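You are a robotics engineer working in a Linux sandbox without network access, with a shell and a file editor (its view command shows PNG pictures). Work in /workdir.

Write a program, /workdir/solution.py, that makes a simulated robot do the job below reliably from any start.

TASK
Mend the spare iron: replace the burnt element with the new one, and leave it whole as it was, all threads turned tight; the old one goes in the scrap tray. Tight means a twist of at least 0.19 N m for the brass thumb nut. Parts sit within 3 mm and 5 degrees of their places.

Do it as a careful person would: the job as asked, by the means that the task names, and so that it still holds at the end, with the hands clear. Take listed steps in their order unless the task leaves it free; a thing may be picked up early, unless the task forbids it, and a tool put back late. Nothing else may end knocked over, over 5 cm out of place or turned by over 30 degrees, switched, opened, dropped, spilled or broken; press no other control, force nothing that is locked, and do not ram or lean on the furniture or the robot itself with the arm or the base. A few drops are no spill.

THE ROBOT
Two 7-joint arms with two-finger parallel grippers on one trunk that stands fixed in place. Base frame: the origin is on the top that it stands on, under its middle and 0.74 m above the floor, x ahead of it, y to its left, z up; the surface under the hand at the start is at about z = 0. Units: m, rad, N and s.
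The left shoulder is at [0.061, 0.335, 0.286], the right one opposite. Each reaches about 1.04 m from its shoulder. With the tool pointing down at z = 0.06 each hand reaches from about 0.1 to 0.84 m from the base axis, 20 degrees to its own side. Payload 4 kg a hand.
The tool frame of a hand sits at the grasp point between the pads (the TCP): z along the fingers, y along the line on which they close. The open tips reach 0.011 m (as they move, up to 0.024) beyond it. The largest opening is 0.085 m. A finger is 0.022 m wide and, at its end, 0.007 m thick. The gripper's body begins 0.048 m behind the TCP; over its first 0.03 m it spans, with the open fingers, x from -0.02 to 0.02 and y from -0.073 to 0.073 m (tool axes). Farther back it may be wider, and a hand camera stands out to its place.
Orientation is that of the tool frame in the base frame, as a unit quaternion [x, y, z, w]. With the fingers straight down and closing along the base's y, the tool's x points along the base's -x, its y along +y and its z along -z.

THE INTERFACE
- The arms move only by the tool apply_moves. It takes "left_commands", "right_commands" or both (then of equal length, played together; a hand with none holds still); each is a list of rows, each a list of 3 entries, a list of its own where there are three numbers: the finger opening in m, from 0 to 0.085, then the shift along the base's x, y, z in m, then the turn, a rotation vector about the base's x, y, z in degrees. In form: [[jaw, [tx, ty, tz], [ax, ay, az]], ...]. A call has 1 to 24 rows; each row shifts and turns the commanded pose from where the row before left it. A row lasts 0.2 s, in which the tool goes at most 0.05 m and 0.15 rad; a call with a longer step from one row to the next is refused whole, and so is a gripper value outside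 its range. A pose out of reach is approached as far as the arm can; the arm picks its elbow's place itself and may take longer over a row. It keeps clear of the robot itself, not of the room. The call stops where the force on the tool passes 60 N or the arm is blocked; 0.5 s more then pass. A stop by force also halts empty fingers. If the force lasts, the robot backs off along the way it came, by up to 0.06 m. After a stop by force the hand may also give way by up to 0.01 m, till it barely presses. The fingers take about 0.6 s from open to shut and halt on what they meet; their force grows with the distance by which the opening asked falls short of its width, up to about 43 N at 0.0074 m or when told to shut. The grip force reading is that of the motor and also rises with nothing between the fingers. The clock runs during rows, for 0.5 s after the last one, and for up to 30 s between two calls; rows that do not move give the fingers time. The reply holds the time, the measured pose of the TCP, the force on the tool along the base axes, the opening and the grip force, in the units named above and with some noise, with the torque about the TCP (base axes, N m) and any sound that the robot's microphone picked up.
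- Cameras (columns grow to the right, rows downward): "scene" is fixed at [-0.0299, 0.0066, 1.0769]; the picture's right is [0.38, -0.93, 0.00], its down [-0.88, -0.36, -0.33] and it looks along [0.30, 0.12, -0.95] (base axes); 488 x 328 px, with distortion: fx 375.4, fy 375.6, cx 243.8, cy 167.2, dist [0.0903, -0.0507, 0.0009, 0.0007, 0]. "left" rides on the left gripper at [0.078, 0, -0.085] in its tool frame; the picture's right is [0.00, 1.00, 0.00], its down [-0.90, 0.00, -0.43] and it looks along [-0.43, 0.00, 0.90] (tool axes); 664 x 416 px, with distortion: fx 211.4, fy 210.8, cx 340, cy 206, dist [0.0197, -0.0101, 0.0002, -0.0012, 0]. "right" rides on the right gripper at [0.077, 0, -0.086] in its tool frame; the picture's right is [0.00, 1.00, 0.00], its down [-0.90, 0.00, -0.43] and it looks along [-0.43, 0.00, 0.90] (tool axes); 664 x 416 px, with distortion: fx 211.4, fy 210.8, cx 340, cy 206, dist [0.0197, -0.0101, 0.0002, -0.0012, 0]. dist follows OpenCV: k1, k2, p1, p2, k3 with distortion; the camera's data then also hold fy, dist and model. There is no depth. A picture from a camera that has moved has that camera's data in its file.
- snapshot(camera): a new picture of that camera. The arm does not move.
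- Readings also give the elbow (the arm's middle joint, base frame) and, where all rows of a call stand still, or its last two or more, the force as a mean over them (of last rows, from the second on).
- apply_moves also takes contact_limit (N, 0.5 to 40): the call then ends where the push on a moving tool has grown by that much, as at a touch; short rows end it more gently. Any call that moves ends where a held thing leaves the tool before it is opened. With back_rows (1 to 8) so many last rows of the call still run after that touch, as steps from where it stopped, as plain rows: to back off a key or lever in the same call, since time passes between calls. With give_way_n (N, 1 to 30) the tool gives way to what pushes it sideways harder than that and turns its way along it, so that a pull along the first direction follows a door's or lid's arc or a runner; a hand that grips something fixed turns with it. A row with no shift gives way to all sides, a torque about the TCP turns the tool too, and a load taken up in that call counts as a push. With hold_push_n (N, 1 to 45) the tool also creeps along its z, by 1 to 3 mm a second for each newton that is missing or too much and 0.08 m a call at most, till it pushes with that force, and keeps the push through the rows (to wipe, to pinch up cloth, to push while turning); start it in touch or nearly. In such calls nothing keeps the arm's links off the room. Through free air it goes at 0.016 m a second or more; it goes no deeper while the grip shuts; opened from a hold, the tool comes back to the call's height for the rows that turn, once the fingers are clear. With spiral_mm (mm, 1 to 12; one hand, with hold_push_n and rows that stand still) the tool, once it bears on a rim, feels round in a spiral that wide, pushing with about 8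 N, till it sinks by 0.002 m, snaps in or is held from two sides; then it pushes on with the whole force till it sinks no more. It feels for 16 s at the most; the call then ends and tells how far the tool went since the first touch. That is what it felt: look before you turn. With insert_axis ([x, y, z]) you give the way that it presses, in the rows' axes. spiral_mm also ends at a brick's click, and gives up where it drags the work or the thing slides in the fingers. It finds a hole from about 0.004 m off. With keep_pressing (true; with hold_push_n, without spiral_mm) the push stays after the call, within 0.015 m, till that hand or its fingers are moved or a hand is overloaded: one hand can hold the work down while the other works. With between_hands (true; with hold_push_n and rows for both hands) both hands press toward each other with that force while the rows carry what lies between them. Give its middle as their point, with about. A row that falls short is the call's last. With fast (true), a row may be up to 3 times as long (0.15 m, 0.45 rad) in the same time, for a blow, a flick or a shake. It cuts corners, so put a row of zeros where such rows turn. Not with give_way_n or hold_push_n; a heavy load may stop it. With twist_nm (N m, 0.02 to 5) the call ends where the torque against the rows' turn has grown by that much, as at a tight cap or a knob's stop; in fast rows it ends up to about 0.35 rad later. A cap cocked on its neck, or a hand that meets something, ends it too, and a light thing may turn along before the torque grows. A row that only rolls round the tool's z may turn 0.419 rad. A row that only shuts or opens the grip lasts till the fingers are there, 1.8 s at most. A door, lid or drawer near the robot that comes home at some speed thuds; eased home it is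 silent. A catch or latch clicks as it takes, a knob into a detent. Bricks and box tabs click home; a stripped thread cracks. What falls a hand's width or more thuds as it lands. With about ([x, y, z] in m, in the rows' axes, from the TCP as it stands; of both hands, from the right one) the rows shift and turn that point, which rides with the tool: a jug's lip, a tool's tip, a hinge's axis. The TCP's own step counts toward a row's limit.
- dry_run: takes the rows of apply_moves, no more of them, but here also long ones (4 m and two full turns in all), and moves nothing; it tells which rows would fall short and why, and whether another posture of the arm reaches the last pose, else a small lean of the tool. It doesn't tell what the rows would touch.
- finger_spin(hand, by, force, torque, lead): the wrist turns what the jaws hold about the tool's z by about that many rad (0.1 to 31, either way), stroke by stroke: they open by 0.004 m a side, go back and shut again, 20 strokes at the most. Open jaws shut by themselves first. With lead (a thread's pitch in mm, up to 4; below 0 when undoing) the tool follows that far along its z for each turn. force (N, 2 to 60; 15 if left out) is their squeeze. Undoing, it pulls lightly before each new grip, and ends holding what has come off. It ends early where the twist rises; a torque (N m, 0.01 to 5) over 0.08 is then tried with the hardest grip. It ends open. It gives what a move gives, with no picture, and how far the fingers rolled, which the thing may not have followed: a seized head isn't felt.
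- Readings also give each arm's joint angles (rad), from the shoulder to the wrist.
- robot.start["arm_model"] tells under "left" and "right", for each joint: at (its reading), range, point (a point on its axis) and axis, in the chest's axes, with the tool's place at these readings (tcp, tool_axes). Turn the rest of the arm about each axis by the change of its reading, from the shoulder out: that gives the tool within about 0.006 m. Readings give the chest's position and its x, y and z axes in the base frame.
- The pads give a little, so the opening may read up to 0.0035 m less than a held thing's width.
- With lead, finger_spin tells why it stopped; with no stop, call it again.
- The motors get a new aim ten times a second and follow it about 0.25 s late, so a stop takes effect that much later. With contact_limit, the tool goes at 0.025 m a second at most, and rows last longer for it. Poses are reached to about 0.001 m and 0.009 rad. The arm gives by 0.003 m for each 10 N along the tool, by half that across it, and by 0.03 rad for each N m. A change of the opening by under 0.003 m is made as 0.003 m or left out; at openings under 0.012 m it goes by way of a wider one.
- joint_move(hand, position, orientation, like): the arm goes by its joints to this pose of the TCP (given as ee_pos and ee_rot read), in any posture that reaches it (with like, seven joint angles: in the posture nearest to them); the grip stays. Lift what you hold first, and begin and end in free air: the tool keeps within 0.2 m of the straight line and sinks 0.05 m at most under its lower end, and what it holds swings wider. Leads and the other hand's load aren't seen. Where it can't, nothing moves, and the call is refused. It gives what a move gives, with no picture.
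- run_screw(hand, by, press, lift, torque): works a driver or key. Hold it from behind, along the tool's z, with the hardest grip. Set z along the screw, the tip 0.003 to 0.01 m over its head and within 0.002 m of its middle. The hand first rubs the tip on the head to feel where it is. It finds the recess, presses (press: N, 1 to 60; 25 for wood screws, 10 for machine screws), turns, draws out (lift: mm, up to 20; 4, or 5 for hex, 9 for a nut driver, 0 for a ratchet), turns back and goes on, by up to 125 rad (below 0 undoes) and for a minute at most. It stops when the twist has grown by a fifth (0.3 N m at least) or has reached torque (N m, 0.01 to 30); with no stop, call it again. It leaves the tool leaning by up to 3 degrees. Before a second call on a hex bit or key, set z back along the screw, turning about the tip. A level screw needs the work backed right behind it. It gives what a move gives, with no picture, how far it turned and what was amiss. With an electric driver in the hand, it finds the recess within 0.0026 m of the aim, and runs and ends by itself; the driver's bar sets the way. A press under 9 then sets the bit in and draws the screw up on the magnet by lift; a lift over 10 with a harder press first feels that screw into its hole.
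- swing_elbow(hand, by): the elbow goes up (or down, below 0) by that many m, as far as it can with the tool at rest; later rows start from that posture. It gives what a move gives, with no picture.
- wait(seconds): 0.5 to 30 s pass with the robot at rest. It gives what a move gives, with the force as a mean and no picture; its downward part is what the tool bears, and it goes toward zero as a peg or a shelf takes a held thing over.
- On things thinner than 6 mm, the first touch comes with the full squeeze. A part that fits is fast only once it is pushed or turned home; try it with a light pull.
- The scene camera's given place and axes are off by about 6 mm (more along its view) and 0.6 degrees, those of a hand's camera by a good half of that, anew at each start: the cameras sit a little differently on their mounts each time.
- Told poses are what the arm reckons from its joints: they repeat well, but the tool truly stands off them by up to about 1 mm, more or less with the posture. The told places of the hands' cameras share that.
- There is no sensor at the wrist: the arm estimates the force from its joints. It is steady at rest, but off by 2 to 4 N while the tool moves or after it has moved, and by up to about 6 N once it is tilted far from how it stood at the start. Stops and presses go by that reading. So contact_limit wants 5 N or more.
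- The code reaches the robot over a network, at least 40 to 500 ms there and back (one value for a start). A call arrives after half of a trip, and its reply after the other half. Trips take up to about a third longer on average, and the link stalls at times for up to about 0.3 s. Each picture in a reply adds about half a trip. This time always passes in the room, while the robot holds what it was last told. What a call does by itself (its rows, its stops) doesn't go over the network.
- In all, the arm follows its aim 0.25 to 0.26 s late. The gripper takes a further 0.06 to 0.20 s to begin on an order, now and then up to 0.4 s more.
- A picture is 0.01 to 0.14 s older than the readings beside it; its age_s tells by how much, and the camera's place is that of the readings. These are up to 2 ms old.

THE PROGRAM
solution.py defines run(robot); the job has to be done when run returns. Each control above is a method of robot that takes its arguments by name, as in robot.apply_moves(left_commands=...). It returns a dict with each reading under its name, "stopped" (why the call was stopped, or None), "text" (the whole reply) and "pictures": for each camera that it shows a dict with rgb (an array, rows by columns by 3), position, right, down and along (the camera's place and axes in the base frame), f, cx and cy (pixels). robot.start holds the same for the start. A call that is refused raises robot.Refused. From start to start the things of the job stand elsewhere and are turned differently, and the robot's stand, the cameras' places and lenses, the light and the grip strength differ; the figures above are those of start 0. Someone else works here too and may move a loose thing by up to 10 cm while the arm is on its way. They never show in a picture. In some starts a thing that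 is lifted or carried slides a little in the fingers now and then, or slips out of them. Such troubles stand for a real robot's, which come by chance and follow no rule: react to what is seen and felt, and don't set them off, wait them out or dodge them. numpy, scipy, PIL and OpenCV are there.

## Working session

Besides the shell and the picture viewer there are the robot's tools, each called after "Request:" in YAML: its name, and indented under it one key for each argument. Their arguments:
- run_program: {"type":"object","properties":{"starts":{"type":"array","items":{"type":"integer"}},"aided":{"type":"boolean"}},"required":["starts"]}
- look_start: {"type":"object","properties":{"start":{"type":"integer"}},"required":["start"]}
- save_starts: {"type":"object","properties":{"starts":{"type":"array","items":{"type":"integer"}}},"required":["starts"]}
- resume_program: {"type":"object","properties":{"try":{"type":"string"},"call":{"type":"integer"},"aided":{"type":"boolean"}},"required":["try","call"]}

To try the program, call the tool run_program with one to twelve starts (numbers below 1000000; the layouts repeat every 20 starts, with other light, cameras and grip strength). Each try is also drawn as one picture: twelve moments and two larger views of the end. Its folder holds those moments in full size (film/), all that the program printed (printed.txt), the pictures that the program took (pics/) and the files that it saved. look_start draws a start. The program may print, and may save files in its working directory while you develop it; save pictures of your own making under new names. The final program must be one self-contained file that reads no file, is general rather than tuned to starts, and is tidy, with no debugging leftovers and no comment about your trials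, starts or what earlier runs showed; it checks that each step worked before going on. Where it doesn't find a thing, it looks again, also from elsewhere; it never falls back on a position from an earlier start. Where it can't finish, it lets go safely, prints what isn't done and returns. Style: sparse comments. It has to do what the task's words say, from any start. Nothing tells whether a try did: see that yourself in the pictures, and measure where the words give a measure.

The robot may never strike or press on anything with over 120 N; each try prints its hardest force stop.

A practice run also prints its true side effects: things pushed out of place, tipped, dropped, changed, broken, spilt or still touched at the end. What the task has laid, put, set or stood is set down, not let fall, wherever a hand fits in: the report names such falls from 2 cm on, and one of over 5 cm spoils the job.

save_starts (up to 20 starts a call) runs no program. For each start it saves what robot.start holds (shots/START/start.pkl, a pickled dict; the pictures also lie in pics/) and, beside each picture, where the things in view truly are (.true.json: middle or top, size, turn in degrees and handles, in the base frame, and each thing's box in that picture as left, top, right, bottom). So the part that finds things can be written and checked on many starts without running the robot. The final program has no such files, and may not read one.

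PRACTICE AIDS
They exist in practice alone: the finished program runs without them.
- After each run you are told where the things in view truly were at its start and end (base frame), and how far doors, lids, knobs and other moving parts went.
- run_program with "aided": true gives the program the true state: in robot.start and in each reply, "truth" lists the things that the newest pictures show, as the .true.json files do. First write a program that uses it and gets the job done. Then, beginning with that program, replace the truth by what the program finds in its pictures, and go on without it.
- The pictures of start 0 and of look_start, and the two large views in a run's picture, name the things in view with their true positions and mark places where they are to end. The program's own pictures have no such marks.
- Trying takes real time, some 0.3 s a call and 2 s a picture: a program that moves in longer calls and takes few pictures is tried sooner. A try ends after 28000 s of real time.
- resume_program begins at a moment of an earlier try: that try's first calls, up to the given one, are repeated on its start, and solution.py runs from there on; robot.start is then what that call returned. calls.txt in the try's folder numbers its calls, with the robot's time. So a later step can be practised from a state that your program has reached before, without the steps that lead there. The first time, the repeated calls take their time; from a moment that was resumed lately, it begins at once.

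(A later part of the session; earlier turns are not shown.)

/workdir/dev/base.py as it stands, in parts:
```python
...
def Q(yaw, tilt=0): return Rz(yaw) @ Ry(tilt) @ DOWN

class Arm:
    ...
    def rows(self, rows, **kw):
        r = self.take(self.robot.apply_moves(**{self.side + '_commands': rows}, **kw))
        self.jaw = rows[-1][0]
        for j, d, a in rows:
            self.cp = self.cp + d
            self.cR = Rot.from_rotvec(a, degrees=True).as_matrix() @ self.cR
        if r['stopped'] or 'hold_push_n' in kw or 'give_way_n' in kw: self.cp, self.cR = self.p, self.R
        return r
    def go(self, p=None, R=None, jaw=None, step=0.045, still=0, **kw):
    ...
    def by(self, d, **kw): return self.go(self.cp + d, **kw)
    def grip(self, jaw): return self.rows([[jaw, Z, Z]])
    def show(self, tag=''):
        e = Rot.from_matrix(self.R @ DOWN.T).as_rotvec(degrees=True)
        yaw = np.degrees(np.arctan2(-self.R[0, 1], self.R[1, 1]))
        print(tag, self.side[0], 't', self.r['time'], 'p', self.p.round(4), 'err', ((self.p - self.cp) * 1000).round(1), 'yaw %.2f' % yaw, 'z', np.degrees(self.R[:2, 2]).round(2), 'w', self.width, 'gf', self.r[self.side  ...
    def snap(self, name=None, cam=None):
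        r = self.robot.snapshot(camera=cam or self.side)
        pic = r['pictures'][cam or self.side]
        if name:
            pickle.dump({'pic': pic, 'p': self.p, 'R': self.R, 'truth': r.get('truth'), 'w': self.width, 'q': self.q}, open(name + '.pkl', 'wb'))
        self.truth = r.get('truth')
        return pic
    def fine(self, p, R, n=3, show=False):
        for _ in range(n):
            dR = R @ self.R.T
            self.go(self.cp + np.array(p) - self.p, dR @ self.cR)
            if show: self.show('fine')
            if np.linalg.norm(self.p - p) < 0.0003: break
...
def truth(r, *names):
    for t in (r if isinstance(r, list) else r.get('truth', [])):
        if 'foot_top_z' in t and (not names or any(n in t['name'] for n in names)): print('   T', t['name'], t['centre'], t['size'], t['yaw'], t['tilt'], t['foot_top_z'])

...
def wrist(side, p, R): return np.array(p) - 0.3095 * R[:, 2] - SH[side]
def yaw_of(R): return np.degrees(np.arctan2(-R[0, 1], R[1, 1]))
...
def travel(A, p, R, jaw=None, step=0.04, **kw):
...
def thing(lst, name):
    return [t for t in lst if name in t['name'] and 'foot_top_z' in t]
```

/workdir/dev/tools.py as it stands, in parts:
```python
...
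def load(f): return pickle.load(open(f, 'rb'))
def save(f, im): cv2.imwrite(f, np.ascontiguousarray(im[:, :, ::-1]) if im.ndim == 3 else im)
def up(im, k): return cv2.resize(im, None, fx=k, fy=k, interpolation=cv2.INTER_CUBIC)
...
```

```bash
cd /workdir; cat > dev/e7.py <<'E'
def run(robot):
    L, R = Arm(robot, 'left'), Arm(robot, 'right') if 0 else None
E
cat > dev/e7.py <<'E'
def run(robot):
    robot.start.update(robot.wait(seconds=0.5))
    L, R = Arm(robot, 'left'), Arm(robot, 'right')
    L.snap(); T = L.truth; truth(T, 'nut', 'sole')
    n = max(thing(T, 'nut'), key=lambda t: t['centre'][1]) if len(thing(T, 'nut')) else None
    travel(L, [0.16, 0.12, 0.16], Q(-180), jaw=0.04); L.snap(); truth(L.truth, 'nut', 'sole')
    n = np.array(max(thing(L.truth, 'nut'), key=lambda t: t['centre'][1])['centre'])
    O = Q(-240, 0)
    for tilt in (0,):
        print(np.linalg.norm(wrist('left', [n[0], n[1], 0.026], O)))
    travel(L, [n[0], n[1], 0.07], O); L.show()
    travel(L, [n[0], n[1], 0.026], O); L.show()
    L.grip(0.021); L.show()
    travel(L, [n[0], n[1], 0.13], O); L.show(); L.snap('held'); truth(L.truth, 'nut')
    S = np.array([0.28, 0.173, 0])
    O = Q(-90)
    travel(L, S + [0, 0.0, 0.115], O); L.fine(S + [0, 0, 0.105], O); L.show(); L.snap('above'); truth(L.truth, 'nut', 'sole')
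    r = L.go(S + [0, 0, 0.08], contact_limit=5, step=0.002); L.show('down'); truth(r, 'nut'); print(r['text'][-600:])
    L.snap('down'); truth(L.truth, 'nut')
    for k in range(3):
        r = L.rows([[0.021, Z, [0, 0, -15]]] * 10, hold_push_n=5); L.show('turned'); truth(r, 'nut')
        r = L.rows([[0.021, [0, 0, 0.003], Z], [0.021, Z, Z], [0.021, Z, Z]]); L.show('pulled'); truth(r, 'nut')
        L.by([0, 0, -0.003])
        if L.force[2] > -3 and k == 0: pass
        r = L.rows([[0.033, Z, Z]] + [[0.033, Z, [0, 0, 15]]] * 10); L.show('back'); truth(r, 'nut')
        L.grip(0.021)
    L.snap('end'); truth(L.truth, 'nut', 'sole')
E
cat dev/base.py dev/e7.py > solution.py
```

```text
(no output)
```

Request:
resume_program:
  try: "007_start0"
  call: 99
  aided: true

```text
start 0: the program ran to its end; ended at 318 s after 32 calls; force stops 0; side effects: mend cover is still touched; picture: runs/012_start0/film.png
truly, at the start (base frame, m): new element middle [0.344, -0.241, 0.012], turned -9.0 degrees; iron cover middle [0.28, 0.072, 0.072], turned -90.0 degrees; brass thumb nut middle [0.28, 0.173, 0.064], turned -90.0 degrees; brass thumb nut middle [0.28, -0.008, 0.064], turned -90.0 degrees; scrap tray top [0.261, 0.416, 0.004], turned -71.0 degrees; iron leaflet middle [0.615, 0.121, 0.133], turned -92.0 degrees; scrap tray middle [0.261, 0.416, 0.014], turned -71.0 degrees; rubber service mat middle [0.28, 0.07, 0.005], turned -90.0 degrees; soleplate middle [0.28, 0.072, 0.038], turned -90.0 degrees
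truly, at the end (base frame, m): new element middle [0.344, -0.241, 0.012], turned -9.0 degrees; iron cover middle [0.281, 0.07, 0.072], turned -90.0 degrees; brass thumb nut middle [0.14, 0.138, 0.007], turned 12.0 degrees; brass thumb nut middle [0.141, -0.118, 0.007], turned 45.0 degrees; scrap tray top [0.261, 0.416, 0.004], turned -71.0 degrees; soleplate middle [0.281, 0.071, 0.038], turned -90.0 degrees; rubber service mat middle [0.28, 0.07, 0.005], turned -90.0 degrees; scrap tray middle [0.261, 0.416, 0.014], turned -71.0 degrees; iron leaflet middle [0.615, 0.121, 0.133], turned -92.0 degrees; striped t-shirt middle [0.218, -0.661, 0.032], its own corners (two of the hem, then the upper outer ends) [[0.139, -0.665, 0.001], [0.211, -0.657, 0.001], [0.267, -0.759, 0.001], [0.163, -0.584, 0.001]], the middle of its top edge [0.302, -0.683, 0.005], 20% lying open
rass thumb nut [0.141, -0.118, 0.007] [0.025, 0.025, 0.014] 45.0 0 [0.0, 0.014]
turned l t 300.4 p [0.2804 0.1721 0.0811] err [0. 0. 0.] yaw 120.00 z [-0.17 -0.3 ] w 0.0196 gf 0.8 F [0.4 0.8 4.2] T [-0.16 -0.14 -0.05] q [-0.1   0.57 -0.96  2.36  0.86  0.62 -0.49]  
   T brass thumb nut [0.14, 0.138, 0.007] [0.025, 0.025, 0.014] 12.0 0 [0.0, 0.014]
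   T brass thumb nut [0.141, -0.118, 0.007] [0.025, 0.025, 0.014] 45.0 0 [0.0, 0.014]
pulled l t 301.8 p [0.2805 0.1726 0.0823] err [ 0.1  0.5 -1.8] yaw 120.00 z [-0.37 -0.18] w 0.0196 gf 0.0 F [ 0.68 -0.35 -0.03] T [-0.11 -0.03 -0.08] q [-0.11  0.57 -0.97  2.35  0.85  0.62 -0.48]  
   T brass thumb nut [0.14, 0.138, 0.007] [0.025, 0.025, 0.014] 12.0 0 [0.0, 0.014]
   T brass thumb nut [0.141, -0.118, 0.007] [0.025, 0.025, 0.014] 45.0 0 [0.0, 0.014]
back l t 305.8 p [0.2805 0.1725 0.0803] err [ 0.1  0.4 -0.8] yaw -89.59 z [ 0.24 -0.24] w 0.0328 gf 0.2 F [2.  0.6 2.9] T [ 0.08 -0.09 -0.11] q [ 0.45  0.37 -0.21  2.38  0.2   0.4  -2.4 ]  
   T brass thumb nut [0.14, 0.138, 0.007] [0.025, 0.025, 0.014] 12.0 0 [0.0, 0.014]
   T brass thumb nut [0.141, -0.118, 0.007] [0.025, 0.025, 0.014] 45.0 0 [0.0, 0.014]
turned l t 311.5 p [0.28   0.1727 0.081 ] err [0. 0. 0.] yaw 120.16 z [-0.1   0.06] w 0.0211 gf 0.4 F [-0.2  1.9  4.4] T [-0.04 -0.15  0.03] q [-0.05  0.53 -0.89  2.36  0.8   0.58 -0.43]  
   T brass thumb nut [0.14, 0.138, 0.007] [0.025, 0.025, 0.014] 12.0 0 [0.0, 0.014]
   T brass thumb nut [0.141, -0.118, 0.007] [0.025, 0.025, 0.014] 45.0 0 [0.0, 0.014]
pulled l t 312.8 p [0.2801 0.1719 0.0829] err [ 0.1 -0.8 -1.1] yaw 120.15 z [-0.21 -0.14] w 0.0211 gf 0.0 F [0.35 0.38 0.67] T [ 0.03  0.01 -0.14] q [-0.06  0.53 -0.9   2.35  0.79  0.59 -0.42]  
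   T brass thumb nut [0.14, 0.138, 0.007] [0.025, 0.025, 0.014] 12.0 0 [0.0, 0.014]
   T brass thumb nut [0.141, -0.118, 0.007] [0.025, 0.025, 0.014] 45.0 0 [0.0, 0.014]
back l t 316.9 p [0.2807 0.1722 0.0801] err [ 0.7 -0.5 -0.9] yaw -89.51 z [ 0.41 -0.08] w 0.0332 gf 0.8 F [1.9 1.3 3. ] T [-0.25  0.04 -0.07] q [ 0.51  0.36 -0.13  2.38  0.13  0.39 -2.33]  
   T brass thumb nut [0.14, 0.138, 0.007] [0.025, 0.025, 0.014] 12.0 0 [0.0, 0.014]
   T brass thumb nut [0.141, -0.118, 0.007] [0.025, 0.025, 0.014] 45.0 0 [0.0, 0.014]
   T brass thumb nut [0.14, 0.138, 0.007] [0.025, 0.025, 0.014] 12.0 0 [0.0, 0.014]
   T brass thumb nut [0.141, -0.118, 0.007] [0.025, 0.025, 0.014] 45.0 0 [0.0, 0.014]
   T soleplate [0.281, 0.071, 0.038] [0.247, 0.115, 0.058] -90.0 0 [0.009, 0.067]
```

```bash
cd /workdir; head -24 runs/012_start0/printed.txt | cut -c1-420
```

```text
   T brass thumb nut [0.14, 0.138, 0.007] [0.025, 0.025, 0.014] 12.0 0 [0.0, 0.014]
   T brass thumb nut [0.141, -0.118, 0.007] [0.025, 0.025, 0.014] 45.0 0 [0.0, 0.014]
   T soleplate [0.28, 0.071, 0.038] [0.247, 0.115, 0.058] -90.0 0 [0.009, 0.067]
   T brass thumb nut [0.14, 0.138, 0.007] [0.025, 0.025, 0.014] 12.0 0 [0.0, 0.014]
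   T brass thumb nut [0.141, -0.118, 0.007] [0.025, 0.025, 0.014] 45.0 0 [0.0, 0.014]
   T soleplate [0.28, 0.071, 0.038] [0.247, 0.115, 0.058] -90.0 0 [0.009, 0.067]
0.2138089100107851
SHORT l t 270.0 p [0.1416 0.1362 0.0764] err [ 1.6 -1.8  6.4] yaw 123.69 z [-0.19  0.62] w 0.0405 gf 0.0 F [ 0.8 -0.1  0.6] T [-0.1   0.04 -0.02] q [ 0.26  0.92 -1.5   2.53  1.19  1.01 -1.66]  
['left hand out of reach, approached as far as the arm can: row 8 (row 8: joint 4 at its end (1 is at the shoulder); short by 0.007 m and 0.07 rad)', "left joints allow a turn about the tool's z of: [4.887, -2.094]"]
 l t 270.0 p [0.1416 0.1362 0.0764] err [0. 0. 0.] yaw 123.69 z [-0.19  0.62] w 0.0405 gf 0.0 F [ 0.8 -0.1  0.6] T [-0.1   0.04 -0.02] q [ 0.26  0.92 -1.5   2.53  1.19  1.01 -1.66]  
SHORT l t 270.9 p [0.142  0.1346 0.0681] err [ 2.  -3.4 42.1] yaw 123.28 z [-0.19  0.62] w 0.0405 gf 0.1 F [0.9 0.1 0.2] T [-0.13 -0.13  0.15] q [ 0.28  0.97 -1.5   2.53  1.24  1.06 -1.71]  
['left hand out of reach, approached as far as the arm can: row 1 (row 1: joint 4 at its end (1 is at the shoulder); short by 0.018 m and 0.017 rad)', "left joints allow a turn about the tool's z of: [4.887, -1.92]"]
 l t 270.9 p [0.142  0.1346 0.0681] err [0. 0. 0.] yaw 123.28 z [-0.19  0.62] w 0.0405 gf 0.1 F [0.9 0.1 0.2] T [-0.13 -0.13  0.15] q [ 0.28  0.97 -1.5   2.53  1.24  1.06 -1.71]  
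 l t 272.0 p [0.1419 0.1348 0.0681] err [-0.1  0.2  0. ] yaw 123.28 z [-0.19  0.62] w 0.0211 gf 0.2 F [0.89 0.17 0.2 ] T [-0.14 -0.14  0.15] q [ 0.28  0.97 -1.5   2.53  1.24  1.05 -1.71]  
 l t 273.1 p [0.14   0.1376 0.131 ] err [ 0.  -0.4  1. ] yaw 119.90 z [ 0.2  -0.11] w 0.0211 gf 0.1 F [ 1.3  0.4 -1.2] T [0.   0.05 0.01] q [ 0.12  0.87 -1.77  2.46  0.96  1.16 -1.47]  
   T brass thumb nut [0.14, 0.138, 0.007] [0.025, 0.025, 0.014] 12.0 0 [0.0, 0.014]
   T brass thumb nut [0.141, -0.118, 0.007] [0.025, 0.025, 0.014] 45.0 0 [0.0, 0.014]
 l t 280.6 p [0.2799 0.1733 0.1046] err [-0.5 -0.4  0.4] yaw -89.68 z [0.24 0.08] w 0.0211 gf 0.1 F [ 0.8 -0.3 -0.4] T [-0.03 -0.01 -0.04] q [-0.02  0.41 -0.82  2.34  0.56  0.59 -2.8 ]  
   T brass thumb nut [0.14, 0.138, 0.007] [0.025, 0.025, 0.014] 12.0 0 [0.0, 0.014]
   T brass thumb nut [0.141, -0.118, 0.007] [0.025, 0.025, 0.014] 45.0 0 [0.0, 0.014]
   T soleplate [0.28, 0.071, 0.038] [0.247, 0.115, 0.058] -90.0 0 [0.009, 0.067]
down l t 284.5 p [0.28   0.1719 0.0811] err [0. 0. 0.] yaw -90.08 z [0.24 0.08] w 0.0211 gf 0.1 F [0.9 0.5 1.7] T [-0.09  0.07  0.07] q [ 0.2   0.42 -0.54  2.37  0.51  0.46 -2.73] stopped in row 13 (left hand): the force on the tool changed by as much as was asked; the commanded pose now lies on the row's line, as far along as the tool got 
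   T brass thumb nut [0.14, 0.138, 0.007] [0.025, 0.025, 0.014] 12.0 0 [0.0, 0.014]
   T brass thumb nut [0.141, -0.118, 0.007] [0.025, 0.025, 0.014] 45.0 0 [0.0, 0.014]
```

```bash
cd /workdir; cat > dev/e7.py <<'E'
def nut(r):
    t = thing(r['truth'] if isinstance(r, dict) else r, 'nut')
    print('      ', [(x['centre'], x['yaw'], x['tilt'], x['foot_top_z']) for x in t if x['centre'][0] > 0.2])
def run(robot):
    robot.start.update(robot.wait(seconds=0.5))
    L, R = Arm(robot, 'left'), Arm(robot, 'right')
    travel(R, [0.3, -0.45, 0.25], R.R)
    travel(L, [0.2, -0.05, 0.18], Q(-180), jaw=0.04)
    n = [0.141, -0.118]
    O = Q(-180, 0)
    travel(L, [n[0], n[1], 0.10], O)
    travel(L, [n[0], n[1], 0.026], O); L.show()
    L.grip(0.021); L.show()
    travel(L, [n[0], n[1], 0.15], O)
    S = np.array([0.28, 0.173, 0])
    O = Q(-90)
    travel(L, [0.2, 0.17, 0.17], O)
    travel(L, S + [0, 0.0, 0.115], O); L.fine(S + [0, 0, 0.105], O); L.show(); L.snap('above'); nut(L.truth)
    r = L.go(S + [0, 0, 0.08], contact_limit=5, step=0.002); L.show('down'); nut(r)
    L.snap('down')
    for k in range(3):
        r = L.rows([[0.021, Z, [0, 0, -15]]] * 10, hold_push_n=5); L.show('turned'); nut(r)
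        r = L.rows([[0.021, [0, 0, 0.003], Z], [0.021, Z, Z], [0.021, Z, Z]]); L.show('pulled'); nut(r)
        L.by([0, 0, -0.003])
        r = L.rows([[0.033, Z, Z]] + [[0.033, Z, [0, 0, 15]]] * 10); L.show('back'); nut(r)
        L.grip(0.021)
    L.snap('end'); truth(L.truth, 'sole')
E
cat dev/base.py dev/e7.py > solution.py
```

```text
(no output)
```

Request:
resume_program:
  try: "007_start0"
  call: 99
  aided: true

```text
start 0: the program ran to its end; ended at 318 s after 30 calls; force stops 0; side effects: mend nut1 is still touched; picture: runs/013_start0/film.png
truly, at the start (base frame, m): new element middle [0.344, -0.241, 0.012], turned -9.0 degrees; iron cover middle [0.28, 0.072, 0.072], turned -90.0 degrees; brass thumb nut middle [0.28, 0.173, 0.064], turned -90.0 degrees; brass thumb nut middle [0.28, -0.008, 0.064], turned -90.0 degrees; scrap tray top [0.261, 0.416, 0.004], turned -71.0 degrees; iron leaflet middle [0.615, 0.121, 0.133], turned -92.0 degrees; scrap tray middle [0.261, 0.416, 0.014], turned -71.0 degrees; rubber service mat middle [0.28, 0.07, 0.005], turned -90.0 degrees; soleplate middle [0.28, 0.072, 0.038], turned -90.0 degrees
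truly, at the end (base frame, m): new element middle [0.344, -0.241, 0.012], turned -9.0 degrees; iron cover middle [0.281, 0.071, 0.072], turned -90.0 degrees; brass thumb nut middle [0.14, 0.138, 0.007], turned 12.0 degrees; brass thumb nut middle [0.279, 0.173, 0.068], turned 45.0 degrees; scrap tray top [0.261, 0.416, 0.004], turned -71.0 degrees; soleplate middle [0.28, 0.071, 0.038], turned -90.0 degrees; rubber service mat middle [0.28, 0.07, 0.005], turned -90.0 degrees; scrap tray middle [0.261, 0.416, 0.014], turned -71.0 degrees; striped t-shirt middle [0.218, -0.661, 0.032], its own corners (two of the hem, then the upper outer ends) [[0.139, -0.665, 0.001], [0.211, -0.657, 0.001], [0.267, -0.759, 0.001], [0.163, -0.584, 0.001]], the middle of its top edge [0.302, -0.683, 0.005], 20% lying open; iron leaflet middle [0.615, 0.121, 0.133], turned -92.0 degrees
hanged by as much as was asked; the commanded pose now lies on the row's line, as far along as the tool got 
       [([0.28, 0.173, 0.07], 135.0, 0, [0.063, 0.077])]
turned l t 289.3 p [0.2799 0.1731 0.0887] err [0. 0. 0.] yaw 120.00 z [ 0. -0.] w 0.0239 gf 16.3 F [-0.7 -1.1  2.6] T [-0.09 -0.13 -0.01] q [-0.05  0.5  -0.88  2.35  0.73  0.58 -0.36]  
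       [([0.28, 0.173, 0.069], -15.0, 0, [0.062, 0.076])]
pulled l t 290.6 p [0.2798 0.1731 0.0887] err [-0.1  0.  -3. ] yaw 120.10 z [ 0. -0.] w 0.0239 gf 16.1 F [ 0.33 -1.73 -7.88] T [-0.08 -0.19 -0.06] q [-0.05  0.5  -0.88  2.35  0.73  0.58 -0.36]  
       [([0.28, 0.173, 0.069], -15.0, 0, [0.062, 0.076])]
back l t 294.6 p [0.28   0.1735 0.0873] err [ 0.1  0.4 -1.4] yaw -89.35 z [ 0.08 -0.4 ] w 0.0336 gf 0.1 F [0.2 0.2 0.1] T [-0.09 -0.14 -0.18] q [ 0.52  0.34 -0.1   2.38  0.07  0.42 -2.27]  
       [([0.28, 0.173, 0.069], -15.0, 0, [0.062, 0.076])]
turned l t 300.3 p [0.2803 0.1726 0.0867] err [0. 0. 0.] yaw 120.00 z [ 0. -0.] w 0.0239 gf 16.9 F [ 1.7 -1.7  4.6] T [-0.03  0.15 -0.08] q [ 0.01  0.47 -0.79  2.35  0.67  0.55 -0.29]  
       [([0.279, 0.173, 0.069], -165.0, 0, [0.062, 0.076])]
pulled l t 301.6 p [0.2802 0.1727 0.0868] err [-0.1  0.1 -2.9] yaw 119.90 z [ 0.04 -0.16] w 0.0239 gf 21.3 F [ 2.87 -2.89 -4.12] T [-0.03  0.11 -0.1 ] q [ 0.01  0.47 -0.79  2.35  0.67  0.54 -0.29]  
       [([0.279, 0.173, 0.069], -165.0, 0, [0.062, 0.076])]
back l t 305.6 p [0.2802 0.1734 0.0855] err [-0.1  0.8 -1.2] yaw -89.51 z [ 0.16 -0.32] w 0.0332 gf 0.0 F [ 0.9  0.7 -0.1] T [-0.06 -0.05 -0.05] q [ 0.58  0.34 -0.03  2.38  0.02  0.41 -2.21]  
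       [([0.279, 0.173, 0.069], -165.0, 0, [0.062, 0.076])]
turned l t 311.4 p [0.2803 0.1724 0.0849] err [0. 0. 0.] yaw 120.00 z [-0.06 -0.1 ] w 0.0239 gf 16.4 F [-0.4 -1.5  2.8] T [-0.06 -0.11  0.05] q [ 0.05  0.46 -0.73  2.36  0.63  0.52 -0.24]  
       [([0.279, 0.173, 0.068], 45.0, 0, [0.061, 0.075])]
pulled l t 312.7 p [0.2803 0.1724 0.0849] err [ 0.  0. -3.] yaw 120.00 z [-0.06 -0.1 ] w 0.0239 gf 17.1 F [ 0.57 -2.32 -0.19] T [-0.08 -0.15  0.03] q [ 0.05  0.46 -0.73  2.36  0.63  0.52 -0.24]  
       [([0.279, 0.173, 0.068], 45.0, 0, [0.061, 0.075])]
back l t 316.7 p [0.2801 0.1732 0.0837] err [-0.2  0.8 -1.2] yaw -89.67 z [ 0.33 -0.32] w 0.0332 gf 0.1 F [0.  0.6 0.2] T [-0.22  0.03 -0.17] q [ 0.64  0.35  0.03  2.39 -0.03  0.4  -2.15]  
       [([0.279, 0.173, 0.068], 45.0, 0, [0.061, 0.075])]
   T soleplate [0.28, 0.071, 0.038] [0.247, 0.115, 0.058] -90.0 0 [0.009, 0.067]
```

```bash
cd /workdir; head -7 runs/013_start0/printed.txt | cut -c1-330; cat > /tmp/c.py <<'E'
import sys; sys.path.insert(0,'dev')
from tools import *
ims=[up(load(f'runs/013_start0/{n}.pkl')['pic']['rgb'][150:330,220:460],3) for n in ('above','down','end')]
save('v/a.png',np.hstack(ims))
E
python3 /tmp/c.py
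```

```text
 l t 271.5 p [ 0.1409 -0.1181  0.0257] err [-0.1 -0.1 -0.3] yaw 179.89 z [0.   0.23] w 0.0405 gf 0.0 F [ 0.2 -0.2  0.6] T [-0.16  0.    0.03] q [ 1.06  0.82 -0.52  1.8   0.6   0.69 -1.92]  
 l t 273.4 p [ 0.141  -0.1175  0.0269] err [-0.   0.5  0.9] yaw 179.89 z [0.   0.11] w 0.0239 gf 16.6 F [-0.32  0.77  0.32] T [-0.23 -0.04  0.03] q [ 1.06  0.81 -0.52  1.81  0.6   0.69 -1.92]  
 l t 281.4 p [0.2799 0.1728 0.1048] err [-0.2 -0.3  0. ] yaw -89.84 z [ 0.24 -0.24] w 0.0239 gf 16.1 F [ 0.3 -0.8  0. ] T [ 0.18 -0.05  0.02] q [ 0.43  0.3  -0.22  2.35  0.13  0.5  -2.34]  
       [([0.279, 0.174, 0.085], 135.0, 1, [0.078, 0.093])]
down l t 284.4 p [0.2801 0.1724 0.0892] err [0. 0. 0.] yaw -89.84 z [ 0.24 -0.24] w 0.0239 gf 16.8 F [1.  0.  1.1] T [-0.21  0.06  0.07] q [ 0.45  0.34 -0.2   2.37  0.16  0.44 -2.36] stopped in row 10 (left hand): the force on the tool changed by as much as was asked; the commanded pose now lies on the row's line, as far along a
       [([0.28, 0.173, 0.07], 135.0, 0, [0.063, 0.077])]
turned l t 289.3 p [0.2799 0.1731 0.0887] err [0. 0. 0.] yaw 120.00 z [ 0. -0.] w 0.0239 gf 16.3 F [-0.7 -1.1  2.6] T [-0.09 -0.13 -0.01] q [-0.05  0.5  -0.88  2.35  0.73  0.58 -0.36]  
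```

View /workdir/v/a.png

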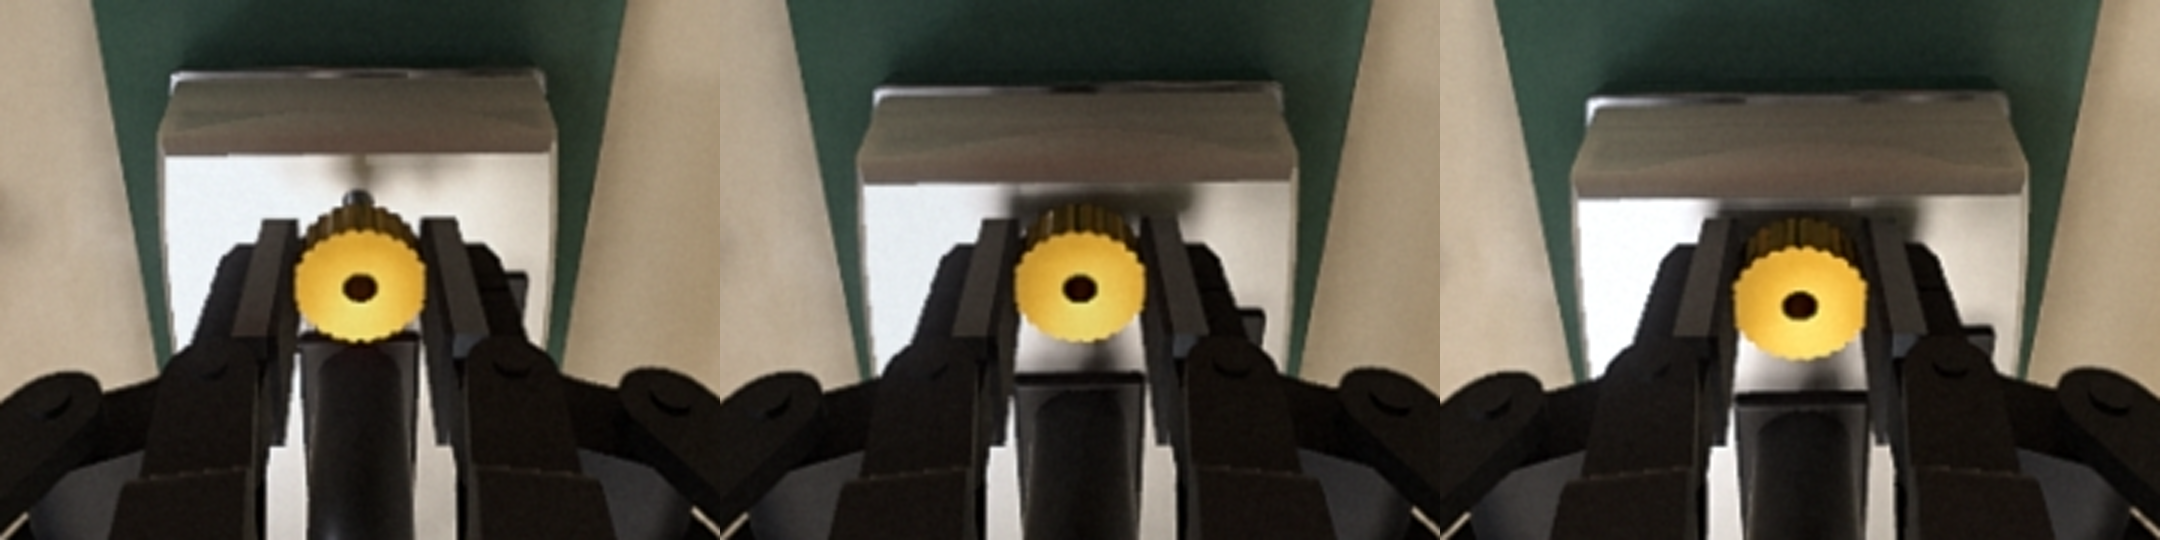

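```bash
cd /workdir; cat > dev/e8.py <<'E'
def nut(r):
    r = r['truth'] if isinstance(r, dict) else r
    return [(x['centre'], x['yaw']) for x in thing(r, 'nut') + thing(r, 'sole') if x['centre'][0] > 0.2]
def sh(L, tag, r):
    print(tag, r['time'], L.p.round(4), 'yaw %.1f' % yaw_of(L.R), L.width, r['left_finger_force'], L.force, L.torque, nut(r), (r['stopped'] or '')[:90], [k for k in r if 'sound' in k or 'mean' in k and 'force' not in k])
def run(robot):
    robot.start.update(robot.wait(seconds=0.5))
    L, R = Arm(robot, 'left'), Arm(robot, 'right')
    travel(R, [0.3, -0.45, 0.25], R.R)
    travel(L, [0.2, -0.05, 0.18], Q(-180), jaw=0.04)
    n = [0.141, -0.118]
    O = Q(-180, 0)
    travel(L, [n[0], n[1], 0.10], O)
    travel(L, [n[0], n[1], 0.026], O)
    L.grip(0.021)
    travel(L, [n[0], n[1], 0.15], O)
    S = np.array([0.2815, 0.1715, 0])
    O = Q(-100)
    travel(L, [0.2, 0.17, 0.17], O)
    travel(L, S + [0, 0.0, 0.115], O); L.fine(S + [0, 0, 0.105], O); sh(L, 'above', L.r)
    r = L.go(S + [0, 0, 0.08], contact_limit=5, step=0.002); sh(L, 'down', r)
    S = np.array([0.28, 0.173, 0])
    for k in range(16):
        r = L.rows([[0.021, Z, Z]] + [[0.021, Z, [0, 0, -15]]] * 14, twist_nm=0.15); sh(L, 'turned', r)
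        if r['stopped'] and k > 5: break
        d = S - L.p; d[2] = -0.0006
        r = L.rows([[0.033, Z, Z], [0.033, d.round(4).tolist(), Z]] + [[0.033, Z, [0, 0, 15]]] * 14)
    r = L.rows([[0.033, Z, Z]]); sh(L, 'open', r)
    travel(L, L.cp, Q(-150))
    r = L.rows([[0.0, Z, Z], [0.0, Z, Z], [0.0, Z, Z]]); sh(L, 'shut', r); print(r['text'])
    for k in range(14):
        r = L.rows([[0.0, Z, [0, 0, -3]], [0.0, Z, Z], [0.0, Z, Z]]); sh(L, 'step', r)
    r = L.rows([[0.033, Z, Z]]); sh(L, 'open', r)
E
cat dev/base.py dev/e8.py > solution.py
```

```text
(no output)
```

Request:
resume_program:
  try: "007_start0"
  call: 99
  aided: true

```text
start 0: the program ran to its end; ended at 378 s after 48 calls; force stops 0; side effects: mend nut1 on the floor; picture: runs/014_start0/film.png
truly, at the start (base frame, m): new element middle [0.344, -0.241, 0.012], turned -9.0 degrees; iron cover middle [0.28, 0.072, 0.072], turned -90.0 degrees; brass thumb nut middle [0.28, 0.173, 0.064], turned -90.0 degrees; brass thumb nut middle [0.28, -0.008, 0.064], turned -90.0 degrees; scrap tray top [0.261, 0.416, 0.004], turned -71.0 degrees; iron leaflet middle [0.615, 0.121, 0.133], turned -92.0 degrees; scrap tray middle [0.261, 0.416, 0.014], turned -71.0 degrees; rubber service mat middle [0.28, 0.07, 0.005], turned -90.0 degrees; soleplate middle [0.28, 0.072, 0.038], turned -90.0 degrees
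truly, at the end (base frame, m): new element middle [0.344, -0.241, 0.012], turned -9.0 degrees; iron cover middle [0.28, 0.071, 0.072], turned -90.0 degrees; brass thumb nut middle [0.14, 0.138, 0.007], turned 12.0 degrees; scrap tray top [0.261, 0.416, 0.004], turned -71.0 degrees; soleplate middle [0.28, 0.071, 0.038], turned -90.0 degrees; rubber service mat middle [0.28, 0.07, 0.005], turned -90.0 degrees; scrap tray middle [0.261, 0.416, 0.014], turned -71.0 degrees; striped t-shirt middle [0.218, -0.661, 0.032], its own corners (two of the hem, then the upper outer ends) [[0.139, -0.665, 0.001], [0.211, -0.657, 0.001], [0.267, -0.759, 0.001], [0.163, -0.584, 0.001]], the middle of its top edge [0.302, -0.683, 0.005], 20% lying open; iron leaflet middle [0.615, 0.121, 0.133], turned -92.0 degrees
.0], [0.0, 0.0, 1.0]]
step 359.8 [0.2801 0.1725 0.0876] yaw -152.7 0.0056 41.3 [0.98 0.77 0.43] [-0.17  0.19  0.07] [([0.634, 2.063, -0.727], -131.0), ([0.28, 0.071, 0.038], -90.0)]  []
step 361.1 [0.2802 0.1725 0.0876] yaw -155.8 0.0056 41.6 [0.05 0.26 0.32] [-0.14 -0.04  0.04] [([0.634, 2.063, -0.727], -131.0), ([0.28, 0.071, 0.038], -90.0)]  []
step 362.4 [0.2801 0.1725 0.0876] yaw -158.8 0.0056 41.2 [ 1.13 -0.3   0.73] [0.04 0.23 0.09] [([0.634, 2.063, -0.727], -131.0), ([0.28, 0.071, 0.038], -90.0)]  []
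step 363.7 [0.2801 0.1725 0.0876] yaw -161.7 0.0056 41.6 [-0.46  0.41  0.15] [-0.13 -0.19 -0.08] [([0.634, 2.063, -0.727], -131.0), ([0.28, 0.071, 0.038], -90.0)]  []
step 365.1 [0.2802 0.1726 0.0876] yaw -164.7 0.0052 41.5 [-0.03  0.    0.23] [ 0.1  -0.11 -0.02] [([0.634, 2.063, -0.727], -131.0), ([0.28, 0.071, 0.038], -90.0)]  []
step 366.4 [0.2802 0.1726 0.0876] yaw -167.7 0.0056 42.3 [0.66 0.51 0.62] [ 0.07  0.11 -0.03] [([0.634, 2.063, -0.727], -131.0), ([0.28, 0.071, 0.038], -90.0)]  []
step 367.7 [0.2803 0.1726 0.0876] yaw -170.7 0.0056 41.5 [0.42 0.06 0.85] [-0.1  -0.04  0.03] [([0.634, 2.063, -0.727], -131.0), ([0.28, 0.071, 0.038], -90.0)]  []
step 369.0 [0.2802 0.1726 0.0876] yaw -173.6 0.0056 41.7 [-0.12  1.2   0.38] [-0.22  0.   -0.02] [([0.634, 2.063, -0.727], -131.0), ([0.28, 0.071, 0.038], -90.0)]  []
step 370.3 [0.2802 0.1726 0.0876] yaw -176.6 0.0056 41.5 [ 0.78 -0.01  0.91] [-0.15  0.05 -0.06] [([0.634, 2.063, -0.727], -131.0), ([0.28, 0.071, 0.038], -90.0)]  []
step 371.6 [0.2802 0.1726 0.0876] yaw -179.7 0.0056 41.7 [ 0.43  0.15 -0.55] [-0.08 -0.06  0.06] [([0.634, 2.063, -0.727], -131.0), ([0.28, 0.071, 0.038], -90.0)]  []
step 372.9 [0.2803 0.1727 0.0876] yaw 177.3 0.0056 41.7 [0.05 0.21 0.41] [-0.2  -0.15  0.11] [([0.634, 2.063, -0.727], -131.0), ([0.28, 0.071, 0.038], -90.0)]  []
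step 374.2 [0.2802 0.1727 0.0876] yaw 174.2 0.0056 41.9 [ 0.14  0.45 -0.27] [-0.1  -0.16  0.13] [([0.634, 2.063, -0.727], -131.0), ([0.28, 0.071, 0.038], -90.0)]  []
step 375.4 [0.2802 0.1727 0.0876] yaw 171.3 0.0056 41.2 [0.02 0.18 0.47] [-0.07 -0.02  0.  ] [([0.634, 2.063, -0.727], -131.0), ([0.28, 0.071, 0.038], -90.0)]  []
step 376.8 [0.2803 0.1727 0.0876] yaw 168.2 0.0056 41.4 [ 0.47 -0.68  0.34] [-0.03  0.    0.  ] [([0.634, 2.063, -0.727], -131.0), ([0.28, 0.071, 0.038], -90.0)]  []
open 378.0 [0.2803 0.1727 0.0876] yaw 168.2 0.0328 0.1 [ 0.41 -0.63  0.36] [-0.03  0.01  0.02] [([0.634, 2.063, -0.727], -131.0), ([0.28, 0.071, 0.038], -90.0)]  []
```

```bash
cd /workdir; head -22 runs/014_start0/printed.txt | cut -c1-260
```

```text
above 280.2 [0.2812 0.1714 0.1058] yaw -100.2 0.0239 16.6 [ 0.2  0.2 -0.2] [-0.1  -0.01 -0.06] [([0.281, 0.173, 0.088], 125.0), ([0.28, 0.071, 0.038], -90.0)]  []
down 282.7 [0.2812 0.1719 0.092 ] yaw -100.2 0.0239 16.6 [ 0.  -0.8  0.8] [ 0.34  0.17 -0.03] [([0.281, 0.173, 0.074], 125.0), ([0.28, 0.071, 0.038], -90.0)] stopped in row 9 (left hand): the force on the tool changed by as much as was asked; the c []
turned 287.7 [0.2812 0.1715 0.092 ] yaw 49.9 0.0239 16.3 [ 1.4 -0.1  0.1] [ 0.04  0.06 -0.03] [([0.28, 0.171, 0.074], -85.0), ([0.28, 0.071, 0.038], -90.0)]  []
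turned 296.1 [0.2803 0.1735 0.0917] yaw 49.9 0.0216 0.1 [0.7 0.4 0.3] [-0.1   0.24  0.08] [([0.634, 2.063, -0.727], -131.0), ([0.28, 0.071, 0.038], -90.0)]  []
turned 306.4 [0.2792 0.1728 0.0906] yaw 50.1 0.0216 0.1 [ 1.2  0.  -0.9] [ 0.1  -0.05 -0.16] [([0.634, 2.063, -0.727], -131.0), ([0.28, 0.071, 0.038], -90.0)]  []
turned 314.9 [0.2811 0.1728 0.0904] yaw 49.5 0.0216 0.0 [0.4 0.  0.3] [0.14 0.1  0.05] [([0.634, 2.063, -0.727], -131.0), ([0.28, 0.071, 0.038], -90.0)]  []
turned 322.9 [0.279  0.1732 0.0901] yaw 49.9 0.0216 0.0 [ 1.  -0.1  0.1] [ 0.    0.12 -0.13] [([0.634, 2.063, -0.727], -131.0), ([0.28, 0.071, 0.038], -90.0)]  []
turned 330.9 [0.2805 0.1729 0.0891] yaw 49.7 0.0216 0.1 [0.6 0.2 1. ] [-0.04  0.05 -0.01] [([0.634, 2.063, -0.727], -131.0), ([0.28, 0.071, 0.038], -90.0)]  []
turned 339.6 [0.2798 0.1731 0.0885] yaw 49.8 0.0216 0.0 [-0.1  0.4 -0.4] [-0.06  0.15  0.03] [([0.634, 2.063, -0.727], -131.0), ([0.28, 0.071, 0.038], -90.0)]  []
turned 348.4 [0.2797 0.1732 0.0881] yaw 49.5 0.0216 0.1 [ 1.5 -0.5 -1.3] [0.14 0.13 0.06] [([0.634, 2.063, -0.727], -131.0), ([0.28, 0.071, 0.038], -90.0)]  []
turned 354.0 [0.2801 0.1723 0.0875] yaw -111.3 0.0216 0.0 [ 0.4  0.2 -0.7] [-0.04 -0.12 -0.02] [([0.634, 2.063, -0.727], -131.0), ([0.28, 0.071, 0.038], -90.0)] stopped in row 4 (left hand): the torque grew by the amount asked; the commanded pose is n []
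open 355.1 [0.2801 0.1723 0.0876] yaw -111.4 0.0336 0.0 [ 0.28  0.12 -0.71] [-0.04 -0.12 -0.02] [([0.634, 2.063, -0.727], -131.0), ([0.28, 0.071, 0.038], -90.0)]  []
shut 358.5 [0.2802 0.1725 0.0876] yaw -150.0 0.0056 41.4 [ 0.14  0.37 -0.29] [-0.01 -0.17  0.05] [([0.634, 2.063, -0.727], -131.0), ([0.28, 0.071, 0.038], -90.0)]  []
time: 358.5
left_ee_pos: [0.2802, 0.1725, 0.0876]
left_ee_rot: [0.966, 0.259, 0.001, -0.002]
left_wrist_force: [0.2, 0.2, -0.3]
left_mean force: [0.14, 0.37, -0.29]
left_ft_torque: [-0.01, -0.17, 0.05]
left_grip_width: 0.0056
left_finger_force: 41.4
left_joint angles: [0.417, 0.356, -0.253, 2.365, 0.215, 0.442, -1.374]
```

```bash
cd /workdir; python3 - <<'E'
s=open('dev/e8.py').read()
s=s.replace("""    S = np.array([0.28, 0.173, 0])
""","""    r = L.rows([[0.021, Z, Z]], hold_push_n=6, spiral_mm=3); sh(L, 'spiral', r); print([l for l in r['text'].split('\\n') if not l.startswith(('left_', 'right_', 'chest', 'time'))])
    S = L.p.copy()
    if S[2] > 0.0905: return
""").replace("twist_nm=0.15","twist_nm=0.25").replace("; print(r['text'])","").replace("range(14):","range(10):")
open('dev/e8.py','w').write(s)
E
cat dev/base.py dev/e8.py > solution.py
```

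```text
(no output)
```

Request:
resume_program:
  try: "007_start0"
  call: 99
  aided: true

```text
start 0: the program ran to its end; ended at 362 s after 41 calls; force stops 0; side effects: mend cover is still touched; picture: runs/015_start0/film.png
truly, at the start (base frame, m): new element middle [0.344, -0.241, 0.012], turned -9.0 degrees; iron cover middle [0.28, 0.072, 0.072], turned -90.0 degrees; brass thumb nut middle [0.28, 0.173, 0.064], turned -90.0 degrees; brass thumb nut middle [0.28, -0.008, 0.064], turned -90.0 degrees; scrap tray top [0.261, 0.416, 0.004], turned -71.0 degrees; iron leaflet middle [0.615, 0.121, 0.133], turned -92.0 degrees; scrap tray middle [0.261, 0.416, 0.014], turned -71.0 degrees; rubber service mat middle [0.28, 0.07, 0.005], turned -90.0 degrees; soleplate middle [0.28, 0.072, 0.038], turned -90.0 degrees
truly, at the end (base frame, m): new element middle [0.344, -0.241, 0.012], turned -9.0 degrees; iron cover middle [0.281, 0.066, 0.072], turned -89.0 degrees; brass thumb nut middle [0.14, 0.138, 0.007], turned 12.0 degrees; scrap tray top [0.261, 0.416, 0.004], turned -71.0 degrees; soleplate middle [0.28, 0.067, 0.038], turned -89.0 degrees; rubber service mat middle [0.28, 0.068, 0.005], turned -90.0 degrees; scrap tray middle [0.261, 0.416, 0.014], turned -71.0 degrees; striped t-shirt middle [0.218, -0.661, 0.032], its own corners (two of the hem, then the upper outer ends) [[0.139, -0.665, 0.001], [0.211, -0.657, 0.001], [0.267, -0.759, 0.001], [0.163, -0.584, 0.001]], the middle of its top edge [0.302, -0.683, 0.005], 20% lying open; iron leaflet middle [0.615, 0.121, 0.133], turned -92.0 degrees
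0.1 0.0239 17.2 [2.1 9.4 0.3] [-0.13 -0.26 -0.13] [([0.279, 0.169, 0.066], 6.0), ([0.28, 0.068, 0.038], -89.0)]  []
turned 343.8 [0.2786 0.1677 0.0838] yaw -121.3 0.0239 16.5 [ 0.6  0.7 -0.2] [-0.09  0.05 -0.06] [([0.279, 0.169, 0.066], -16.0), ([0.28, 0.068, 0.038], -89.0)] stopped in row 4 (left hand): the torque grew by the amount asked; the commanded pose is n []
open 345.0 [0.2786 0.1676 0.0838] yaw -121.3 0.0332 0.0 [ 0.49  0.33 -0.31] [-0.08  0.05 -0.06] [([0.279, 0.169, 0.066], -16.0), ([0.28, 0.068, 0.038], -89.0)]  []
shut 348.1 [0.2777 0.1678 0.0842] yaw -150.2 0.0239 42.5 [0.3  2.27 0.86] [-0.01 -0.06  0.04] [([0.279, 0.169, 0.066], -16.0), ([0.28, 0.068, 0.038], -89.0)]  []
step 349.4 [0.2778 0.1679 0.0841] yaw -153.2 0.0239 42.8 [-2.56  2.07  0.45] [-0.04 -0.15  0.08] [([0.279, 0.169, 0.066], -19.0), ([0.28, 0.067, 0.038], -89.0)]  []
step 350.7 [0.2778 0.168  0.0841] yaw -156.1 0.0239 43.1 [-0.61  3.05  0.99] [ 0.08 -0.19 -0.14] [([0.279, 0.169, 0.066], -22.0), ([0.28, 0.067, 0.038], -89.0)]  []
step 351.9 [0.2779 0.168  0.0841] yaw -159.1 0.0239 42.5 [-1.96  2.07  0.73] [-0.07 -0.03 -0.05] [([0.279, 0.169, 0.066], -25.0), ([0.28, 0.067, 0.038], -89.0)]  []
step 353.2 [0.2779 0.168  0.0841] yaw -161.9 0.0239 43.0 [-0.15  4.04  1.03] [-0.22  0.14 -0.05] [([0.279, 0.169, 0.066], -28.0), ([0.28, 0.067, 0.038], -89.0)]  []
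step 354.6 [0.2778 0.1681 0.0841] yaw -164.9 0.0239 43.1 [-0.56  3.83  0.03] [-0.13 -0.16 -0.02] [([0.279, 0.169, 0.066], -31.0), ([0.28, 0.067, 0.038], -89.0)]  []
step 355.9 [0.2778 0.1682 0.084 ] yaw -168.1 0.0239 42.5 [-0.33  2.63  1.25] [0.18 0.06 0.17] [([0.279, 0.169, 0.066], -34.0), ([0.28, 0.067, 0.038], -89.0)]  []
step 357.1 [0.2779 0.1681 0.084 ] yaw -170.9 0.0239 42.2 [0.42 3.29 0.85] [ 0.03 -0.16  0.13] [([0.279, 0.169, 0.066], -37.0), ([0.28, 0.067, 0.038], -89.0)]  []
step 358.4 [0.2779 0.1682 0.084 ] yaw -173.9 0.0239 42.9 [-0.09  3.43  0.49] [-0.12 -0.02  0.07] [([0.279, 0.169, 0.066], -39.0), ([0.28, 0.067, 0.038], -89.0)]  []
step 359.8 [0.2779 0.1683 0.084 ] yaw -177.0 0.0239 42.9 [1.   3.57 0.63] [-0.05  0.26  0.03] [([0.279, 0.168, 0.066], -43.0), ([0.28, 0.067, 0.038], -89.0)]  []
step 361.1 [0.2779 0.1682 0.084 ] yaw 180.0 0.0239 43.2 [-0.02  3.42  0.81] [-0.18  0.07  0.06] [([0.279, 0.168, 0.066], -45.0), ([0.28, 0.067, 0.038], -89.0)]  []
open 362.2 [0.2786 0.1677 0.0842] yaw -180.0 0.0328 0.1 [-0.15  2.33  1.23] [-0.24 -0.06  0.02] [([0.279, 0.168, 0.066], -45.0), ([0.28, 0.067, 0.038], -89.0)]  []
```

```bash
cd /workdir; head -14 runs/015_start0/printed.txt | cut -c1-400
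```

```text
above 280.2 [0.2812 0.1714 0.1058] yaw -100.2 0.0239 16.6 [ 0.2  0.2 -0.2] [-0.1  -0.01 -0.06] [([0.281, 0.173, 0.088], 125.0), ([0.28, 0.071, 0.038], -90.0)]  []
down 282.7 [0.2812 0.1719 0.092 ] yaw -100.2 0.0239 16.6 [ 0.  -0.8  0.8] [ 0.34  0.17 -0.03] [([0.281, 0.173, 0.074], 125.0), ([0.28, 0.071, 0.038], -90.0)] stopped in row 9 (left hand): the force on the tool changed by as much as was asked; the c []
spiral 288.0 [0.2804 0.1714 0.0875] yaw -99.9 0.0239 20.6 [0.09 1.05 5.4 ] [0.11 0.11 0.1 ] [([0.28, 0.173, 0.07], 125.0), ([0.281, 0.071, 0.038], -90.0)] stopped in row 1 (left hand): it sank and bears again, or is held from two sides; the comm []
["left joints allow a turn about the tool's z of: [6.283, -2.443]", 'the left tool went since the first touch: [-0.0005, -0.0002, -0.004]', 'stopped in row 1 (left hand): it sank and bears again, or is held from two sides; the commanded pose is now the measured one']
turned 291.7 [0.2813 0.1732 0.0867] yaw 50.1 0.0239 20.7 [ 0.2  4.8 -4.5] [-0.07 -0.2  -0.01] [([0.28, 0.172, 0.069], -85.0), ([0.281, 0.071, 0.038], -90.0)]  []
turned 300.4 [0.281  0.1739 0.0862] yaw 49.9 0.0239 17.0 [3.5 8.4 0.4] [-0.09 -0.15 -0.08] [([0.279, 0.172, 0.068], 65.0), ([0.28, 0.07, 0.038], -89.0)]  []
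turned 309.3 [0.2805 0.1729 0.0855] yaw 50.3 0.0239 18.8 [ 3.5 10.2  1.1] [ 0.04 -0.47  0.06] [([0.279, 0.171, 0.068], -115.0), ([0.28, 0.07, 0.038], -89.0)]  []
turned 318.3 [0.2797 0.1707 0.0852] yaw 50.3 0.0239 16.6 [ 4.  11.   0.6] [ 0.16  0.06 -0.01] [([0.278, 0.17, 0.067], 66.0), ([0.28, 0.069, 0.038], -89.0)]  []
turned 328.6 [0.2808 0.1712 0.0846] yaw 50.6 0.0239 16.4 [3.1 8.5 0.3] [ 0.11 -0.4  -0.1 ] [([0.279, 0.169, 0.067], -144.0), ([0.28, 0.068, 0.038], -89.0)]  []
turned 337.3 [0.2807 0.1707 0.084 ] yaw 50.1 0.0239 17.2 [2.1 9.4 0.3] [-0.13 -0.26 -0.13] [([0.279, 0.169, 0.066], 6.0), ([0.28, 0.068, 0.038], -89.0)]  []
turned 343.8 [0.2786 0.1677 0.0838] yaw -121.3 0.0239 16.5 [ 0.6  0.7 -0.2] [-0.09  0.05 -0.06] [([0.279, 0.169, 0.066], -16.0), ([0.28, 0.068, 0.038], -89.0)] stopped in row 4 (left hand): the torque grew by the amount asked; the commanded pose is n []
open 345.0 [0.2786 0.1676 0.0838] yaw -121.3 0.0332 0.0 [ 0.49  0.33 -0.31] [-0.08  0.05 -0.06] [([0.279, 0.169, 0.066], -16.0), ([0.28, 0.068, 0.038], -89.0)]  []
shut 348.1 [0.2777 0.1678 0.0842] yaw -150.2 0.0239 42.5 [0.3  2.27 0.86] [-0.01 -0.06  0.04] [([0.279, 0.169, 0.066], -16.0), ([0.28, 0.068, 0.038], -89.0)]  []
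step 349.4 [0.2778 0.1679 0.0841] yaw -153.2 0.0239 42.8 [-2.56  2.07  0.45] [-0.04 -0.15  0.08] [([0.279, 0.169, 0.066], -19.0), ([0.28, 0.067, 0.038], -89.0)]  []
```

```bash
cd /workdir; python3 - <<'E'
s=open('dev/e8.py').read()
s=s[:s.index("    S = np.array([0.2815")]+'''    S = np.array([0.28, 0.1725, 0])
    O = Q(-100)
    travel(L, [0.2, 0.17, 0.17], O)
    travel(L, S + [0, 0.0, 0.115], O); L.fine(S + [0, 0, 0.105], O); sh(L, 'above', L.r)
    r = L.go(S + [0, 0, 0.08], contact_limit=5, step=0.002); sh(L, 'down', r)
    if L.p[2] > 0.0905: return
    for k in range(9):
        kw = {'give_way_n': 3} if k in (2, 3) else {}
        r = L.rows([[0.021, Z, Z]] + [[0.021, Z, [0, 0, -15]]] * 14 + [[0.021, Z, Z]] * 2, **kw); sh(L, 'turned', r)
        r = L.rows([[0.033, Z, Z]] + [[0.033, Z, [0, 0, 15]]] * 14)
        L.go([S[0], S[1], 0.088 - 0.0006 * k], Q(-100)); sh(L, '   back', L.r)
    for k in range(14):
        r = L.rows([[0.021, Z, Z]] + [[0.021, Z, [0, 0, -10]]] * 3 + [[0.021, Z, Z]] * 2); sh(L, 'step', r)
        if k == 6:
            r = L.rows([[0.033, Z, Z]] + [[0.033, Z, [0, 0, 15]]] * 14)
        n = thing(r['truth'], 'sole')[0]
        if abs(n['yaw'] + 90) > 5: break
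    r = L.rows([[0.033, Z, Z]]); sh(L, 'open', r)
'''
open('dev/e8.py','w').write(s)
E
cat dev/base.py dev/e8.py > solution.py
```

```text
(no output)
```

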